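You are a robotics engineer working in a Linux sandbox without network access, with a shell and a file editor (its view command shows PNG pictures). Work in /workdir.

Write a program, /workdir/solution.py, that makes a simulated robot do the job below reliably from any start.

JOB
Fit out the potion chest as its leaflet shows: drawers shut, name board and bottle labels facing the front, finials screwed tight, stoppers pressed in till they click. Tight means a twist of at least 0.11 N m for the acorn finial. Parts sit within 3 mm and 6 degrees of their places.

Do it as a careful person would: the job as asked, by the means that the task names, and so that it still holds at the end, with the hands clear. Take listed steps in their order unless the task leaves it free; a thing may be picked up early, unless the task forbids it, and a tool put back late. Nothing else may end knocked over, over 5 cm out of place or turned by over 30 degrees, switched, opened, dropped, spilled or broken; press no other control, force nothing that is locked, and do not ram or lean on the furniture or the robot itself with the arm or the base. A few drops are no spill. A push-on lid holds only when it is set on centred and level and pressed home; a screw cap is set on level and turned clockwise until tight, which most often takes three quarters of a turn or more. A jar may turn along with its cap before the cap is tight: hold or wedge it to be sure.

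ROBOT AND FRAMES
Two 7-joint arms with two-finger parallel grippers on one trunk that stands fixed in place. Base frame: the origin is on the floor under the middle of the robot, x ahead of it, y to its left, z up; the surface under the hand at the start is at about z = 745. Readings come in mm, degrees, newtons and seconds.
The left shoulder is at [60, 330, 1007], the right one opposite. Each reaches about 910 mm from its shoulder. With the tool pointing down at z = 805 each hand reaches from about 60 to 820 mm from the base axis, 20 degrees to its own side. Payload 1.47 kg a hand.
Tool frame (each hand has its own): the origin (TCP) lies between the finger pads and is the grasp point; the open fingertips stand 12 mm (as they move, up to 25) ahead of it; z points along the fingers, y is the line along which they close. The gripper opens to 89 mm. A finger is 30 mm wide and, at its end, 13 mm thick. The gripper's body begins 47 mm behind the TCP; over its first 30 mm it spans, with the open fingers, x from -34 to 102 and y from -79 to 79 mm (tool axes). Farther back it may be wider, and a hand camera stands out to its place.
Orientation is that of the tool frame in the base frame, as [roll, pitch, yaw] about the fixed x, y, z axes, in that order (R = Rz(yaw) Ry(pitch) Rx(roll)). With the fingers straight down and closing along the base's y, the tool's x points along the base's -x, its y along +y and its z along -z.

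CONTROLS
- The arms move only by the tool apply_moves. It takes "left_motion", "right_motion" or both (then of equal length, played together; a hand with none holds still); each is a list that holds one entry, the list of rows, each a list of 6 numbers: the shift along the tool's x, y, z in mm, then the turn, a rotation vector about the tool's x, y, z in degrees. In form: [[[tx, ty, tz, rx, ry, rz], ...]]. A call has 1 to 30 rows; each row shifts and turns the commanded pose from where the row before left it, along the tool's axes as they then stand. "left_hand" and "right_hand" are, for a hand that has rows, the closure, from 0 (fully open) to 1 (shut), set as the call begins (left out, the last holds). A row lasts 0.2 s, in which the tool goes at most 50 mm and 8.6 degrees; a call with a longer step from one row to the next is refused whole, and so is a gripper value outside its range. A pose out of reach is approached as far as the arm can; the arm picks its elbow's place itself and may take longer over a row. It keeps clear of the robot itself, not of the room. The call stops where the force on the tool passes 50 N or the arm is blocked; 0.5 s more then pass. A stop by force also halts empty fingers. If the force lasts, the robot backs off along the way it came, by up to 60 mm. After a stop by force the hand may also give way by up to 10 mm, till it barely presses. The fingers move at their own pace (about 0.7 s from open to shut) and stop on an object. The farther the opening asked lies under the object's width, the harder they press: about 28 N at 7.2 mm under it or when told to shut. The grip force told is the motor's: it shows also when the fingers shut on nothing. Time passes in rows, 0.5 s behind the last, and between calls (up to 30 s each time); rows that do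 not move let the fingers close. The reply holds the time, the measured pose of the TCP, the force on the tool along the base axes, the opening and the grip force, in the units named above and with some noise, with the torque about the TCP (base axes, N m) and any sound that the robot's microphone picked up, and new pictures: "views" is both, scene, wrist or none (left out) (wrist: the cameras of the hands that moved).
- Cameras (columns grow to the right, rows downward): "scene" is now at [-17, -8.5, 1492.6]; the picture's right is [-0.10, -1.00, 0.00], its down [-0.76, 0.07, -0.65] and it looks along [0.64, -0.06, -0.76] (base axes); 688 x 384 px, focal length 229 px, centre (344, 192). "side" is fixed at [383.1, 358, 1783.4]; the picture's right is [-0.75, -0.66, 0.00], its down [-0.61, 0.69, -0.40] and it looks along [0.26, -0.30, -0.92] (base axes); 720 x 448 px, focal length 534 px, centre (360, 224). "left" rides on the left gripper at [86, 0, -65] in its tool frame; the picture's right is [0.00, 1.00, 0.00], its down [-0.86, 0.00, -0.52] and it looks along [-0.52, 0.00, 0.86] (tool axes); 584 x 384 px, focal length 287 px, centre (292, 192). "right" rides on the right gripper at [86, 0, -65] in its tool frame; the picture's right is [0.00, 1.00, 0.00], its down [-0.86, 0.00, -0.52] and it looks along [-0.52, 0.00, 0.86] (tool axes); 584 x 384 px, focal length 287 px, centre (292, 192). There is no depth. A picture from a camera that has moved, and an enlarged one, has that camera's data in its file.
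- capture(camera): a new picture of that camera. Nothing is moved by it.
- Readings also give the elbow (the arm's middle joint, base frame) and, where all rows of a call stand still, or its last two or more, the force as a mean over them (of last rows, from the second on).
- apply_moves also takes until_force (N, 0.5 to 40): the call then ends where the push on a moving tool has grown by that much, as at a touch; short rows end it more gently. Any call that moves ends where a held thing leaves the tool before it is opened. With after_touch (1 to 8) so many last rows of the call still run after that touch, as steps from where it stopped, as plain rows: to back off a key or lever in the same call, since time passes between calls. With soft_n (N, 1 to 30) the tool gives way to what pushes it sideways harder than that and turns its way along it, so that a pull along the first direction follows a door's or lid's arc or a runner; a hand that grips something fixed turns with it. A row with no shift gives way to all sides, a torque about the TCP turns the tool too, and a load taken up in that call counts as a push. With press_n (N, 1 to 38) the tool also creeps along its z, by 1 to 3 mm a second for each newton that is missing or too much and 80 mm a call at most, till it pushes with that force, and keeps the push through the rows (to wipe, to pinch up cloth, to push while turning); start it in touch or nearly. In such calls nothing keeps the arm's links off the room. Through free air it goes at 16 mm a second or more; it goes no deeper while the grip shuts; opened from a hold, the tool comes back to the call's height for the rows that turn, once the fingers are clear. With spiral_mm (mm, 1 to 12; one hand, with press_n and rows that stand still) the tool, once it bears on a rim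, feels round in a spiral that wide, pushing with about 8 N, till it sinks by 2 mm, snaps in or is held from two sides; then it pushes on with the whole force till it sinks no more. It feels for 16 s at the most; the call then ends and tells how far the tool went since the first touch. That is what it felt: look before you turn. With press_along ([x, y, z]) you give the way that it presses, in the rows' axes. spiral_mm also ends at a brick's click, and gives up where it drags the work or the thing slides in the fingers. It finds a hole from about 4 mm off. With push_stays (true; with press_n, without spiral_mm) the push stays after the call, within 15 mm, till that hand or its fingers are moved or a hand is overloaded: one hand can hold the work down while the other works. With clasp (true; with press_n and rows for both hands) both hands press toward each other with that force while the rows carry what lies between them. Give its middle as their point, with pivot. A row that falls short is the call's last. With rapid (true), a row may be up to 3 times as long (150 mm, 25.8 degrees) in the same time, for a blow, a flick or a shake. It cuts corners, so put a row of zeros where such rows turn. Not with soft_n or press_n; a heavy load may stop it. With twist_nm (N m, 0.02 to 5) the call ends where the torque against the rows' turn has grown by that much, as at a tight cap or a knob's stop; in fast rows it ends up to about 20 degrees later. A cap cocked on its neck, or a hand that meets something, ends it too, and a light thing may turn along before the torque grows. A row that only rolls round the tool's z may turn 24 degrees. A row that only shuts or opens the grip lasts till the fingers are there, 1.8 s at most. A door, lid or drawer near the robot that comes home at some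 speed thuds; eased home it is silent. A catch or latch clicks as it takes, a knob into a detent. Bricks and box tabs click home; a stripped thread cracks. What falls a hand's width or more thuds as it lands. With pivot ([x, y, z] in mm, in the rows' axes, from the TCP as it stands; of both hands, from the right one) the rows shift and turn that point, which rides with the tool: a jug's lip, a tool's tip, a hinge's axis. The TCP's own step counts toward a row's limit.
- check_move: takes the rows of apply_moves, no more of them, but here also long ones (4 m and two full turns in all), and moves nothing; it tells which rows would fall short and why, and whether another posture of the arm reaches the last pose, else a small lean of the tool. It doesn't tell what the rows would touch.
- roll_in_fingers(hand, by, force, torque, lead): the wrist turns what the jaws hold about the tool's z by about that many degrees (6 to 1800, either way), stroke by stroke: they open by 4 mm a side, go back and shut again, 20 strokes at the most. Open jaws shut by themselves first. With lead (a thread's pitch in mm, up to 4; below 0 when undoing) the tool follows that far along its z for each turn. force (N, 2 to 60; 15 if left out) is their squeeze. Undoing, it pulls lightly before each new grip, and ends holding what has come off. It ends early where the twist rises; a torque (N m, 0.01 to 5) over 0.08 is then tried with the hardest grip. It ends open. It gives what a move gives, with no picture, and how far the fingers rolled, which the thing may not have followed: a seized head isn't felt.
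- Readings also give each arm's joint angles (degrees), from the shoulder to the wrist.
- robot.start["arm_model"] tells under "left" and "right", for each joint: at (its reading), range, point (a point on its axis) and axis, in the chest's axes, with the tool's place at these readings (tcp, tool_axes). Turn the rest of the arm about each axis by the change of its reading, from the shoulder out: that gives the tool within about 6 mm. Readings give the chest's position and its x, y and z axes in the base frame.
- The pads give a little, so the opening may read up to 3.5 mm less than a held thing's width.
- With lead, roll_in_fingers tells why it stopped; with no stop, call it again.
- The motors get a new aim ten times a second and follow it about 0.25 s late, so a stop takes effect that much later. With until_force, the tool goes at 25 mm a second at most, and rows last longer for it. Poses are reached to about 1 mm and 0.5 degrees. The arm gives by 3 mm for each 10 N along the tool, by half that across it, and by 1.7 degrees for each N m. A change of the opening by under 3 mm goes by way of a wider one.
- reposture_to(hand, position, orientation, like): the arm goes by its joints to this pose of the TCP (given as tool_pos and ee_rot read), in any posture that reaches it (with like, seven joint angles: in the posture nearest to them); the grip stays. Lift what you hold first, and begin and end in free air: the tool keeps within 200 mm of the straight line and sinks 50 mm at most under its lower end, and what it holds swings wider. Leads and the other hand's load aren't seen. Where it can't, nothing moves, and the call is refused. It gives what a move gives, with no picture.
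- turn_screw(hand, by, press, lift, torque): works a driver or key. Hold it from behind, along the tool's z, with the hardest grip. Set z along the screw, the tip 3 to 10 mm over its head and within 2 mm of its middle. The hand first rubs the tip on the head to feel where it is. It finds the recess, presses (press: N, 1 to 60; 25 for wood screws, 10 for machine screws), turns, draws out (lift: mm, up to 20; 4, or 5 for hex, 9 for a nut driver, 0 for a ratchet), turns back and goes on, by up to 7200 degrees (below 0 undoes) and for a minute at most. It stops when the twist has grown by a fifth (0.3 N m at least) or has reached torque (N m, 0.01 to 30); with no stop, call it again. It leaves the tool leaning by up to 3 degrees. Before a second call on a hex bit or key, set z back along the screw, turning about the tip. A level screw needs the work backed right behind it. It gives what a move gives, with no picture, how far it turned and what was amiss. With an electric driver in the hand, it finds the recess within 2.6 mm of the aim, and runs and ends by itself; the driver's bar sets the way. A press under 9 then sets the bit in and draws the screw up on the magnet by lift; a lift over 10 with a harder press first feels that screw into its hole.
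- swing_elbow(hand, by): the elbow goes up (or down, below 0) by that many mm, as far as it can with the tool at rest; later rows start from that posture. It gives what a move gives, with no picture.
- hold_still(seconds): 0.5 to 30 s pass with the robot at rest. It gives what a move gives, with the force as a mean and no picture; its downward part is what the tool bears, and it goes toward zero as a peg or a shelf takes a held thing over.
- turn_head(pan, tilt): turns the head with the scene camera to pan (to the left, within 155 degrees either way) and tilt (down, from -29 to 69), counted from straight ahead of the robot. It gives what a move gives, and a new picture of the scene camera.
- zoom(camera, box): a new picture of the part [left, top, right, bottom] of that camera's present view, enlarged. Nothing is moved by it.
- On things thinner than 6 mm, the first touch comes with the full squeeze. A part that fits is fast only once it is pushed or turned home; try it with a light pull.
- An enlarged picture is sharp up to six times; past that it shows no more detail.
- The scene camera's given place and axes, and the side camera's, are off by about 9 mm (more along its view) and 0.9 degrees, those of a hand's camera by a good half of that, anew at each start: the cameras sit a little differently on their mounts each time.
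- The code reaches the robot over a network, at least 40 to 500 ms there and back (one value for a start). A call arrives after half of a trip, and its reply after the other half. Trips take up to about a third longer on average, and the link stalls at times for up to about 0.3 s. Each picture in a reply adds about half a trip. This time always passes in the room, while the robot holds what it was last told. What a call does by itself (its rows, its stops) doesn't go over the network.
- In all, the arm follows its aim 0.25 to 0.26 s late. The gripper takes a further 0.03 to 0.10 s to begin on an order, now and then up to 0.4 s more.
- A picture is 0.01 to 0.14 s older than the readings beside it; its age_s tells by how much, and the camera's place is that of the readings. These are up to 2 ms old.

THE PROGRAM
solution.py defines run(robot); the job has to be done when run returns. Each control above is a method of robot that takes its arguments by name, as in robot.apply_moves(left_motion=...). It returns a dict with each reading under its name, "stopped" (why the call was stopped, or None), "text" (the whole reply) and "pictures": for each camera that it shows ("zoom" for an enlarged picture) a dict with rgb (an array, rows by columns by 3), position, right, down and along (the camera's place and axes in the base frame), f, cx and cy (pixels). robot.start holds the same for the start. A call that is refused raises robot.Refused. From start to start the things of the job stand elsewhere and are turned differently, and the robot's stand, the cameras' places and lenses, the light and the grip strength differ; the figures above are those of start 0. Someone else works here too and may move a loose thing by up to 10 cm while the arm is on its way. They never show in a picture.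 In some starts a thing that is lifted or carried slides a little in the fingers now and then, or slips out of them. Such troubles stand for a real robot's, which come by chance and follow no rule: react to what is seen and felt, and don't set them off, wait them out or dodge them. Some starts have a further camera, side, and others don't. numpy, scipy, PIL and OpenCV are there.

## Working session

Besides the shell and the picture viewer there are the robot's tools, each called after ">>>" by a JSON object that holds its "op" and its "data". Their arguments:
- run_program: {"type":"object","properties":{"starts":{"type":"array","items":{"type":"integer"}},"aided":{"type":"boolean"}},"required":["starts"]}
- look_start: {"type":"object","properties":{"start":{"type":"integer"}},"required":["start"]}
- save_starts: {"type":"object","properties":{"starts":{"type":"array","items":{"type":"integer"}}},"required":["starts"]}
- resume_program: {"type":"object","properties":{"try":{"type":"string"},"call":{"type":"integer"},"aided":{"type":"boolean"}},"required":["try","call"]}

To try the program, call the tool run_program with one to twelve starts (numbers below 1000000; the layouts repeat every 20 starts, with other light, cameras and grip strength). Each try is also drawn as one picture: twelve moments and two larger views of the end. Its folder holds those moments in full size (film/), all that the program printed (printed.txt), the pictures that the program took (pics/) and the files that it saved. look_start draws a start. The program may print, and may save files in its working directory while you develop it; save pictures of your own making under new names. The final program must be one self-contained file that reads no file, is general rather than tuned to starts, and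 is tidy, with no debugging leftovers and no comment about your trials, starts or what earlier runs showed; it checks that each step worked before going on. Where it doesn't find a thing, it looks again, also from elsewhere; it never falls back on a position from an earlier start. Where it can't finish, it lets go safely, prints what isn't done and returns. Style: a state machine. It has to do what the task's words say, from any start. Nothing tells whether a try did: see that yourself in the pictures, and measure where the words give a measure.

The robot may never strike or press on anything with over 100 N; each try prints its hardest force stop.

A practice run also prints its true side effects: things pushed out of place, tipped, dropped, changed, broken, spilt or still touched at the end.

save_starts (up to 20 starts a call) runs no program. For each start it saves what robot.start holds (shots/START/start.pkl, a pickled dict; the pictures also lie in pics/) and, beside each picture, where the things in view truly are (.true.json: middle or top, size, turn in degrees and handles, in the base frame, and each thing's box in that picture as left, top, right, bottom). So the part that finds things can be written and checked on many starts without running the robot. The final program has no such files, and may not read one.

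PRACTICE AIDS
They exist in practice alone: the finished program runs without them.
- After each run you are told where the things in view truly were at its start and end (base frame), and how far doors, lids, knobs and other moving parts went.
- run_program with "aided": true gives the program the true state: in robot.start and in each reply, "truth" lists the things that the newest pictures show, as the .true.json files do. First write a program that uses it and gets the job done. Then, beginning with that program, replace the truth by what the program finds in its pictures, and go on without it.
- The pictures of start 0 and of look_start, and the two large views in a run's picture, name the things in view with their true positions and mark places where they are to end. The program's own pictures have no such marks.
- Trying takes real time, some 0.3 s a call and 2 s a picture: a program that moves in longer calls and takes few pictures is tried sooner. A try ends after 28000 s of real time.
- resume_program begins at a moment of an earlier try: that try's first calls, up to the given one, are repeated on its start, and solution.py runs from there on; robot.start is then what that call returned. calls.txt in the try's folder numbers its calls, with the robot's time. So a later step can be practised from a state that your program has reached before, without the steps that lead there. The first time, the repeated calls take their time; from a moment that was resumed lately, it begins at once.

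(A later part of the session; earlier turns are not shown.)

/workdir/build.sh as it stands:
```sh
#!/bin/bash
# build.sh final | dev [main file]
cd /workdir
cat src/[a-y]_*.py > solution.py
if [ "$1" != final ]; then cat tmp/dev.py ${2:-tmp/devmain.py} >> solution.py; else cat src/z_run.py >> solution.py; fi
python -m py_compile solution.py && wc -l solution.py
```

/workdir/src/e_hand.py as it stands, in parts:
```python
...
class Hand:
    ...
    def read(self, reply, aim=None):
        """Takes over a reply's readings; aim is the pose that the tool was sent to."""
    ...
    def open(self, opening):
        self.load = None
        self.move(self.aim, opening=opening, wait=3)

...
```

```bash
cd /workdir; sed -n 290,560p src/j_job.py; cat src/z_run.py; cat tmp/dev.py tmp/devmain.py; cat tmp/resume.py
```

```text
        """Brings the open hand over the thing, and makes sure that it is still there."""
        scene, part, grasp = self.scene, self.part, self.plan.grasp
        self.use(self.plan.hand)
        hand, expected = self.hand, self.plan.start
        scene.place(part, expected)
        if part.kind is Kind.DRAWER and self.plan.seat is not None and self.onlooker is not hand:
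            self.front_view(apply(self.seat(), part.shape.middle), 190)
        room = clearance(scene, expected @ grasp.tool, grasp.width + SPARE_OPENING, scene.obstacles(part))
        hand.open(grasp.width + np.clip(2 * room, SPARE_OPENING, 24))
        travel(scene, hand, raised(expected @ grasp.tool, HOVER))
        view = hand.look()
        if part.in_chest is not None:
            self.sight_chest(view)
            return State.GRASP
        if not scene.update(part, [view], turns=part.kind in (Kind.DRAWER, Kind.BOTTLE) and not part.fallen):
            raise Trouble(f"the {part.name} is not where it was")
        self.sight_others(view)
        if part.fallen:
            part.spin_towards(expected)
        elif part.round:
            part.where = upright(part.where[:3, 3], yaw_of(expected))
        elif part.kind is Kind.BOTTLE and apply(inverse(part.where), view.camera[:3, 3])[1] > -25:
            part.spin_towards(spun(expected, 120))      # its label is out of sight: look for it farther on
        shift, turn = difference(expected, part.where)
        in_reach = taking(scene, hand, grasp, part.where, scene.obstacles(part)) < np.inf
        return State.GRASP if in_reach and length(shift) < 12 and length(turn) < 12 and not scene.missing() else State.CHOOSE

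    def grasp(self):
        """Lowers the fingers round the thing, centres them and shuts them."""
        scene, hand, part, grasp = self.scene, self.hand, self.part, self.plan.grasp
        hand.move(raised(part.where @ grasp.tool, HOVER))
        if not hand.move(part.where @ grasp.tool, step=5, until_force=TOUCH):
            raise Trouble(f"the fingers met something on their way down to the {part.name}")
        score, where = scene.fit(part, part.where, [hand.look()], 4, turns=False)
        if score < PRESENT:
            part.seen = False
            raise Trouble(f"the {part.name} is not between the fingers")
        scene.place(part, where)
        hand.settle(where @ grasp.tool, 0.7, UP * (not part.fallen))
        hand.shut()
        if abs(hand.opening - grasp.width) > (7 if part.fallen else 4):
            part.seen = False
            raise Trouble(f"the fingers did not shut on the {part.name} as they should")
        hand.take(part)
        if part.round and part.in_chest is not None and self.outside() < part.entry - 2.5:
            return State.SCREW if part.kind is Kind.FINIAL else State.PRESS
        part.in_chest = None
        return State.DRAG if part is scene.chest else State.LIFT

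    def drag(self):
        """Slides the chest over the board."""
        scene, hand = self.scene, self.hand
        arrived = hand.follow([self.tool_for(where) for where in drag_path(scene, self.plan.spot)], until_force=15)
        scene.place(scene.chest, scene.resting(scene.chest, scene.chest.where))
        self.let_go(HOVER)
        self.sight_chest(hand.look())
        self.onlooker = None
        if not arrived:
            raise Trouble("the chest caught on something")
        return State.CHOOSE

    def lift(self):
        """Lifts the part clear, and sees how it is held."""
        if not self.hand.shift(HOVER * UP, step=5, until_force=12):
            raise Trouble(f"the {self.part.name} is stuck")
        self.sight_load(self.hand.look())
        return State.SET_DOWN if self.plan.seat is None else State.ALIGN

    def set_down(self):
        """Stands the part on the board, to be taken again another way."""
        scene, hand, part, spot = self.scene, self.hand, self.part, self.plan.spot
        travel(scene, hand, self.tool_for(raised(spot, HOVER)))
        view = hand.look()
        self.sight_load(view)
        self.sight_others(view)
        if not hand.move(self.tool_for(raised(spot, 5)), step=5, until_force=TOUCH):
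            raise Trouble(f"the {part.name} met something on its way down")
        hand.settle(self.tool_for(raised(spot, 3)), 1.0)
        hand.shift(-8 * UP, step=1, until_force=TOUCH)
        scene.place(part, scene.resting(part, part.where))
        self.let_go(HOVER)
        return State.CHOOSE

    def align(self):
        """Carries the part to the chest and lines it up with its seat, measuring both in the same pictures."""
        scene, hand, part = self.scene, self.hand, self.part
        travel(scene, hand, self.tool_for(part.stops(self.seat())[0]))
        for stop in (0, 1):
            view = hand.look()
            if stop == 0 or part.kind is not Kind.DRAWER:
                self.sight_chest(view)
            if part.kind is Kind.NAME_BOARD:
                self.sight_name_board()
            self.sight_load(view)
            if part.host and not self.sight_fitting(part.host, view, IN_SOCKET):
                raise Trouble(f"the {part.host.name} is not in its socket")
            if stop == 0:
                hand.move(self.tool_for(part.stops(self.seat())[0]))
                if not hand.move(self.tool_for(part.stops(self.seat())[1]), step=5, until_force=TOUCH):
                    raise Trouble(f"the {part.name} met something on its way to the chest")
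        return State.SLOT if part.kind is Kind.NAME_BOARD else State.INSERT

    def insert(self):
        """Pushes the part in along its way; where it meets a rim, tries again a little to the side."""
        scene, hand, part, seat = self.scene, self.hand, self.part, self.seat()
        across, hand.sounds = np.array([(1, 0, 0), np.cross(part.way, (1, 0, 0))]), ""
        for probe in PROBES:
            line = seat @ pose(probe @ across)
            hand.settle(self.tool_for(part.out(line, part.entry + 2.5)), 0.45, seat[:3, :3] @ part.way)
            goal = part.out(line, part.short - (0 if part.kind is Kind.DRAWER else 3))
            hand.move(self.tool_for(goal), step=1.5, until_force=TOUCH + 1)
            if self.outside() < part.entry - 2.5:
                break
            hand.move(self.tool_for(part.out(line, part.entry + 2.5)))
        else:
            raise Trouble(f"the {part.name} does not go in")
        for _ in range(4):
            if self.outside() < part.short + 1.2:
                break
            hand.move(self.tool_for(part.out(part.where, part.short - 2 - self.outside())), step=1.5, until_force=TOUCH + 1)
        if self.outside() > part.short + 3.5:
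            raise Trouble(f"the {part.name} sticks on its way in")
        part.in_chest = inverse(scene.chest.where) @ part.where
        if part.kind is Kind.FINIAL and not hand.grasp.sideways:
            return State.SCREW
        if part.kind is Kind.STOPPER:
            return State.PRESS
        self.let_go(HOVER)
        if part.kind is not Kind.DRAWER:
            return State.CHOOSE if part.kind is Kind.FINIAL else State.CHECK
        self.plan = plan_push(scene, [hand, self.other(hand)], part)
        return State.SHUT

    def slot(self):
        """Lowers the name board between the posts, swaying it at first so that both of its ends find their slots."""
        hand, part, seat = self.hand, self.part, self.seat()

        def higher_end():
            """An end that rests on a post only tips the board in the fingers, so this is seen rather than felt."""
            self.sight_name_board()
            return apply(inverse(seat) @ part.where, [(-85, 0, 0), (85, 0, 0)])[:, 2].max()

        for sway in (1.4, 2.0, 2.6, 2.0):
            hand.settle(self.tool_for(part.out(seat, part.entry + 2)), 0.45)
            hand.follow([self.tool_for(part.out(seat, part.entry) @ step) for step in swaying(sway)], until_force=10)
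            if higher_end() < part.entry - 3:
                break
            hand.shift(10 * UP)
        else:
            raise Trouble("the name board does not go into its slots")
        for _ in range(4):
            hand.move(self.tool_for(part.out(seat, self.outside())), step=1.5)
            hand.move(self.tool_for(part.out(seat, -2)), step=1.5, until_force=7)
            if higher_end() < 4:
                part.in_chest = inverse(self.scene.chest.where) @ part.where
                self.let_go(HOVER)
                return State.CHECK
        raise Trouble("the name board sticks on its way in")

    def shut(self):
        """Pushes the drawer home by its knob, with the shut fingers."""
        self.use(self.plan.hand)
        scene, hand, part, push, seat = self.scene, self.hand, self.part, self.plan.grasp.tool, self.seat()
        hand.shut()
        travel(scene, hand, raised(self.plan.start, HOVER) @ push)
        if not hand.move(self.plan.start @ push, step=5, until_force=TOUCH):
            raise Trouble(f"the fingers met something before the {part.name}")
        hand.move(part.out(seat, 6) @ push, step=4, until_force=TOUCH + 1)
        hand.move(part.out(seat, -5) @ push, step=1, until_force=TOUCH + 1)
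        left = apply(inverse(seat) @ hand.tool @ inverse(push), (0, 0, 0)) @ part.way
        scene.place(part, part.out(seat, left if left > 4 else 0))
        hand.move(part.out(part.where, 12) @ push, step=10)
        hand.shift(HOVER * UP)
        return State.CHECK

    def screw(self):
        """Rolls the finial down its stud till it is tight."""
        scene, hand, part = self.scene, self.hand, self.part
        for _ in range(6):
            hand.roll(720, force=15, torque=FINIAL_TORQUE, lead=FINIAL_PITCH)
            if hand.stopped:
                break
        tight = "torque asked" in hand.stopped
        scene.place(part, scene.chest.where @ self.plan.seat)
        hand.shift(50 * UP)
        if not tight:
            raise Trouble(f"the {part.name} does not tighten")
        return State.CHECK

    def press(self):
        """Presses the stopper till it clicks, harder where it does not."""
        hand, part = self.hand, self.part
        for force in (8, 15, 25):
            hand.shift(-10 * UP, step=1, until_force=force)
            clicked = "snap" in hand.sounds or "click" in hand.sounds
            if clicked:
                break
        self.scene.place(part, self.seat())
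        self.let_go(45)
        if not clicked and part.tries < 3:
            raise Trouble(f"the {part.name} did not click")
        return State.CHECK

    def check(self):
        """Looks from the chest's front whether the part sits in its place."""
        part = self.part
        if not self.sight_fitting(part, self.front_view(part.middle, 190), turns=part.kind is not Kind.DRAWER):
            part.seen, part.in_chest = False, None
            raise Trouble(f"the {part.name} is not in the chest")
        if not part.seated:
            raise Trouble(f"the {part.name} does not sit in its place")
        part.done = True
        return State.CHOOSE

    def inspect(self):
        """Looks the whole chest over, one half after the other, for a part that has left its place since."""
        scene = self.scene
        for side in (-1, 1):
            view = self.front_view(apply(scene.chest.where, (50 * side, 0, 110)), 240)
            for part in [part for part in scene.parts if side * part.seat[0, 3] >= 0]:
                if not (self.sight_fitting(part, view) and part.seated):
                    self.part, part.done = part, False
                    part.tries += 1
                    return State.CHECK if part.tries <= MOST_TRIES else State.GIVE_UP
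        return State.FINISH

    def recover(self):
        """Backs the hand away from what went wrong; it keeps a part that is free to come along."""
        scene, hand = self.scene, self.hand
        part = hand.load
        if part and part.way != (0, 0, 1) and gap(scene.chest.where, bounds(scene.chest.shape), apply(part.where, part.shape.corners)) < 5:
            hand.move(self.tool_for(part.out(part.where, part.entry + 8 - self.outside())), step=3, until_force=10)
        if part is scene.chest or part and part.in_chest is not None:
            self.let_go(0)
        elif not part and hand.opening < 80:
            hand.open(hand.opening + 12)
        if clearance(scene, hand.tool, hand.opening, scene.obstacles(hand.load), hand.load, hand.hold) < 30:
            higher, _ = lifted(hand, hand.tool, hand.tool[2, 3] + 60) or (raised(hand.tool, 60), None)
            if not hand.move(higher, step=5, until_force=12):
                self.let_go(60)
        return State.CHOOSE

    def give_up(self):
        """Stands what the working hand still holds on the board."""
        if self.hand.load:
            self.plan = plan_rest(self.scene, self.hand)
            self.set_down()
        return State.FINISH

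    def finish(self):
        """Tells what is not done and takes the hands clear."""
        waiting = [part.name for part in self.scene.parts if not part.done]
        print("not done: " + ", ".join(waiting) if waiting else "the chest is fitted out")
        if self.hand.load:
            self.hand.shift(-300 * UP, step=5, until_force=TOUCH)
            self.let_go(HOVER)
        self.park(self.hand)
        return State.END


def run(robot):
    Job(robot).run()


# ======== dev wrapper ========
import pickle, time, traceback, sys, copy
np.set_printoptions(precision=2, suppress=True, linewidth=200)
LOG = None
def note(*a):
    global LOG
    LOG = LOG or open('trace.txt', 'w')
    print(*a, file=LOG, flush=True)
class Rec:
    def __init__(s, robot):
        s._r = robot; s.Refused = robot.Refused; s.start = robot.start; s.log = []; s.n = 0; s.t = 0; s.truth = {}
    def __getattr__(s, name):
        f = getattr(s._r, name)
        def call(**kw):
            s.n += 1
            try: r = f(**kw)
            except s.Refused as e:
                s.log.append((name, kw, str(e))); note(s.n, '   REFUSED', name, e); raise
            s.log.append((name, kw, r)); s.t = r.get('time', s.t)
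            k = kw.get('hand') or ('left' if 'left_motion' in kw else 'right')
            if name in ('capture', 'zoom'): note(s.n, 'capture', kw['camera'])
            elif kw.get('views'): note(s.n, 'capture', k, [(t['name'][:12], t['centre'], t['yaw'], t.get('tilt')) for t in r.get('truth', []) if length(np.array(t['centre']) - r[k + '_tool_pos']) < 65 and 'project' not in t['name']] or '', r['stopped'] or '')
            else:
                extra = [l.replace('the force on the tool changed by as much as was asked','TOUCH')[:70] for l in r['text'].split('\n') if not l.startswith(('left_', 'right_', 'chest ', 'head ', 'time:', 'left joints', 'right joints'))]
                note(s.n, f'{s.t:.0f}s', name[:5], k[0], np.array(r[k + '_tool_pos']), 'F', np.array(r[k + '_wrist_force']), 'w', r[k + '_grip_width'], 'J7', r[k + '_joint angles'][6], kw.get('until_force', ''), extra or '')
            return r
        return call
def instrument():
    fit, run = Scene.fit, Job.run
    def fit2(self, part, where, views, reach, *a, **k):
        score, out = fit(self, part, where, views, reach, *a, **k)
        if len(views) == 1:
            d = inverse(where) @ out
            note('      fit', part.name, f'{score:.2f}', apply(d, part.shape.middle) - part.shape.middle, rotation_of(d), '@', apply(out, part.shape.middle), f'{yaw_of(out):.1f}')
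        return score, out
    Scene.fit = fit2
    def sl2(self, sl, *view):
        h0 = self.hand.hold; sl(self, *view); d = self.hand.hold; s = self.part.shape
        T = [t for t in self.hand.reply.get('truth', []) if length(np.array(t['centre']) - self.part.middle) < 15]
        note('      hold', apply(d, s.middle) - apply(h0, s.middle), rotation_of(d @ inverse(h0)), *([' true-est', (np.array(T[0]['centre']) - self.part.middle) @ self.hand.tool[:3, :3], T[0].get('tilt'), f'{tilt_of(self.part.where):.0f}'] if T else []))
    Job.sight_load = lambda self, view, f=Job.sight_load: sl2(self, f, view)
    Job.sight_name_board = lambda self, f=Job.sight_name_board: sl2(self, f)
    sight = Scene.in_sight
    def sight2(self, part, view):
        r = sight(self, part, view)
        if r[1] > 0.6 and r[0] < 0.2: note('      in_sight', part.name, f'{r[0]:.2f} {r[1]:.2f}')
        return r
    Scene.in_sight = sight2
    for st in State:
        if st is State.END: continue
        def wrap_(f, st=st):
            def g(self):
                STATES.append((self.robot.n, st.name, snapshot(self)))
                note(f'== {st.name} call {self.robot.n} {self.part.name if self.part else ""} {self.hand.side} cpu {time.process_time():.0f}')
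                try: return f(self)
                except Trouble as e: note('   TROUBLE', e); raise
            return g
        setattr(Job, st.name.lower(), wrap_(getattr(Job, st.name.lower())))
STATES = []
def snapshot(job):
    allp = [job.scene.chest] + job.scene.parts
    ix = lambda p: None if p is None else allp.index(p)
    pl = job.plan
    return copy.deepcopy(dict(board=job.scene.board.where,
        parts=[{k: v for k, v in vars(p).items() if k not in ('shape', 'grasps', 'host', 'kind', 'name', 'seat', 'way', 'entry', 'short', 'period', 'waist')} for p in allp],
        hands=[dict(eye=vars(h.eye), load=ix(h.load), hold=h.hold, held_width=h.held_width, aim=h.aim) for h in job.hands],
        hand=job.hands.index(job.hand), part=ix(job.part), surveyed=job.surveyed, onlooker=job.onlooker and job.hands.index(job.onlooker), cal=[job.hands.index(h) for h in job.calibrated],
        plan=pl and dict(vars(pl), hand=job.hands.index(pl.hand), grasp=vars(pl.grasp))))
def restore(job, S):
    allp = [job.scene.chest] + job.scene.parts
    job.scene.board.where = S['board']
    for p, d in zip(allp, S['parts']): vars(p).update(d)
    for h, d in zip(job.hands, S['hands']):
        vars(h.eye).update(d['eye']); h.load = None if d['load'] is None else allp[d['load']]; h.hold, h.held_width, h.aim = d['hold'], d['held_width'], d['aim']
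    job.surveyed = S.get('surveyed', True); job.hand = job.hands[S['hand']]; job.part = None if S['part'] is None else allp[S['part']]; job.calibrated = [job.hands[i] for i in S['cal']]
    job.onlooker = None if S.get('onlooker') is None else job.hands[S['onlooker']]
    pl = S['plan']; job.plan = pl and Plan(**dict(pl, hand=job.hands[pl['hand']], grasp=Grasp(**pl['grasp'])))
def run(robot):
    rec = Rec(robot); t0 = time.time(); instrument()
    try: dev_main(rec)
    except BaseException: traceback.print_exc(file=sys.stdout)
    for _, _, r in rec.log:
        for p in (r.get('pictures', {}) if isinstance(r, dict) else {}).values(): p['rgb'] = None
    pickle.dump((rec.start, rec.log), open('log.pkl', 'wb')); pickle.dump(STATES, open('states.pkl', 'wb'))
    print(f'real {time.time() - t0:.0f} cpu {time.process_time():.0f} sim {rec.t:.0f} calls {rec.n}')
def dev_main(robot):
    Job(robot).run()
"resume.py RUN CALL [STATE]: builds a dev solution.py that goes on from the last state change at or before CALL"
import sys,glob,pickle,base64,zlib,os,numpy as np
d=glob.glob(f'/workdir/runs/{sys.argv[1]}*/')[0];start,log=pickle.load(open(d+'log.pkl','rb')) if os.path.exists(d+'log.pkl') else (pickle.load(open(f"/workdir/shots/{d.split('start')[1][:-1]}/start.pkl",'rb')),[]);states=pickle.load(open(d+'states.pkl','rb'))
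n,st,S=[x for x in states if x[0]<=int(sys.argv[2]) and (len(sys.argv)<4 or x[1]==sys.argv[3])][-1]
start=dict(start,pictures={k:dict(p,rgb=p['rgb'][::16,::16].copy()) for k,p in start['pictures'].items()});start.pop('truth',None)
last=[{k:v for k,v in r.items() if k not in('pictures','truth')} for _,_,r in log[:n] if not isinstance(r,str) and 'left_tool_pos' in r][-1] if log else None
def plain(x):
    if isinstance(x,np.ndarray): return {'__a':x.tolist(),'t':str(x.dtype)}
    if isinstance(x,np.generic): return x.item()
    if isinstance(x,dict): return {k:plain(v) for k,v in x.items()}
    if isinstance(x,(list,tuple)): return [plain(v) for v in x]
    return x
blob=base64.b64encode(zlib.compress(pickle.dumps(plain((start,last,S))))).decode()
open('/workdir/tmp/resmain.py','w').write(f'''def dev_main(robot):
    import base64, zlib
    def back(x):
        if isinstance(x, dict): return np.array(x['__a'], x['t']) if '__a' in x else {{k: back(v) for k, v in x.items()}}
        return [back(v) for v in x] if isinstance(x, list) else x
    start, last, S = back(pickle.loads(zlib.decompress(base64.b64decode("{blob}"))))
    last = last or {{k: v for k, v in robot.start.items() if k != 'pictures'}}; robot.start = start; robot.n = {n}; robot.log = [('past', {{}}, last)] * {n}
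    job = Job(robot)
    for h in job.hands: h.read(last)
    restore(job, S); left = [{os.environ.get('UNTIL', 99)}]; check = Job.check
    def check2(self):
        nxt = check(self); left[0] -= 1
        return nxt if left[0] > 0 else State.END
    Job.check = check2
    {os.environ.get('EXTRA', 'pass')}
    job.run(State.{st})
''')
os.system('/workdir/build.sh dev tmp/resmain.py');print('resume',os.path.basename(d[:-1]),'call',n,st)
```

```bash
cd /workdir/tmp; python - <<'E'
s=open('dev.py').read()
s=s.replace("s.log.append((name, kw, r)); s.t = r.get('time', s.t)","s.log.append((name, kw, dict(r, pictures={k: dict(p, rgb=None) for k, p in r.get('pictures', {}).items()}))); s.t = r.get('time', s.t)")
s=s.replace("""    for _, _, r in rec.log:
        for p in (r.get('pictures', {}) if isinstance(r, dict) else {}).values(): p['rgb'] = None
""","")
open('dev.py','w').write(s)
E
cd ..; ./build.sh dev; cat tmp/holds.py tmp/sec.sh tmp/tr.sh; free -m; ls runs | tail -20
```

```text
2153 solution.py
import re,sys,glob,numpy as np
for f in sorted(glob.glob(f'/workdir/runs/{sys.argv[1]}*/trace.txt')):
    st='';N=0
    for l in open(f):
        if l.startswith('=='): st=' '.join(l.split()[1:-3]).replace('call ','')
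        if l.startswith('      hold'):
            v=[np.array(x.split(),float) for x in re.findall(r'\[(.*?)\]',l)];N+=1
            tl=l.split(']')[-1].split()
            big=np.abs(v[0]).max()>1.6 or abs(v[1][1])>1.5 or (len(v)>2 and (np.abs(v[2]).max()>2.4 or abs(int(tl[0])-int(tl[1]))>2))
            if big and ('name' not in st or len(sys.argv)>2): print(f.split('/')[-2][9:],st,v[0].round(1),round(v[1][1],1),'T',v[2].round(1) if len(v)>2 else '',*tl)
#!/bin/bash
# sec.sh RUN PATTERN before after [nth] : trace round a line
f=$(ls -d /workdir/runs/$1*)/trace.txt
n=$(grep -n "$2" $f | sed -n "${5:-1}p" | cut -d: -f1)
sed -n "$((n-$3)),$((n+$4))p" $f | sed 's/  */ /g; s/\[ /[/g; s/stopped in row \([0-9]*\) ([a-z]* hand): /r\1 /; s/; the commanded.*//; s/ apply//; s/ cpu .*//; s/ [0-9]*s / /' | cut -c1-${W:-135}
#!/bin/bash
# tr.sh RUN from to : trace between call numbers
awk -v a=$2 -v b=${3:-99999} '/^[0-9]/{n=$1} /^==/{n=$4} n>=a && n<=b' /workdir/runs/$1*/trace.txt | sed 's/  */ /g; s/stopped in row \([0-9]*\) ([a-z]* hand): /r\1 /; s/; the commanded.*//' | cut -c1-170
               total        used        free      shared  buff/cache   available
Mem:            3991         354        3562          13         294        3636
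Swap:              0           0           0
024_start8
025_start40
025_start41
025_start42
025_start43
025_start44
025_start45
025_start46
025_start47
026_start43
026_start46
026_start47
026_start50
026_start51
026_start52
026_start54
026_start58
027_start8
029_start46
030_start46
```

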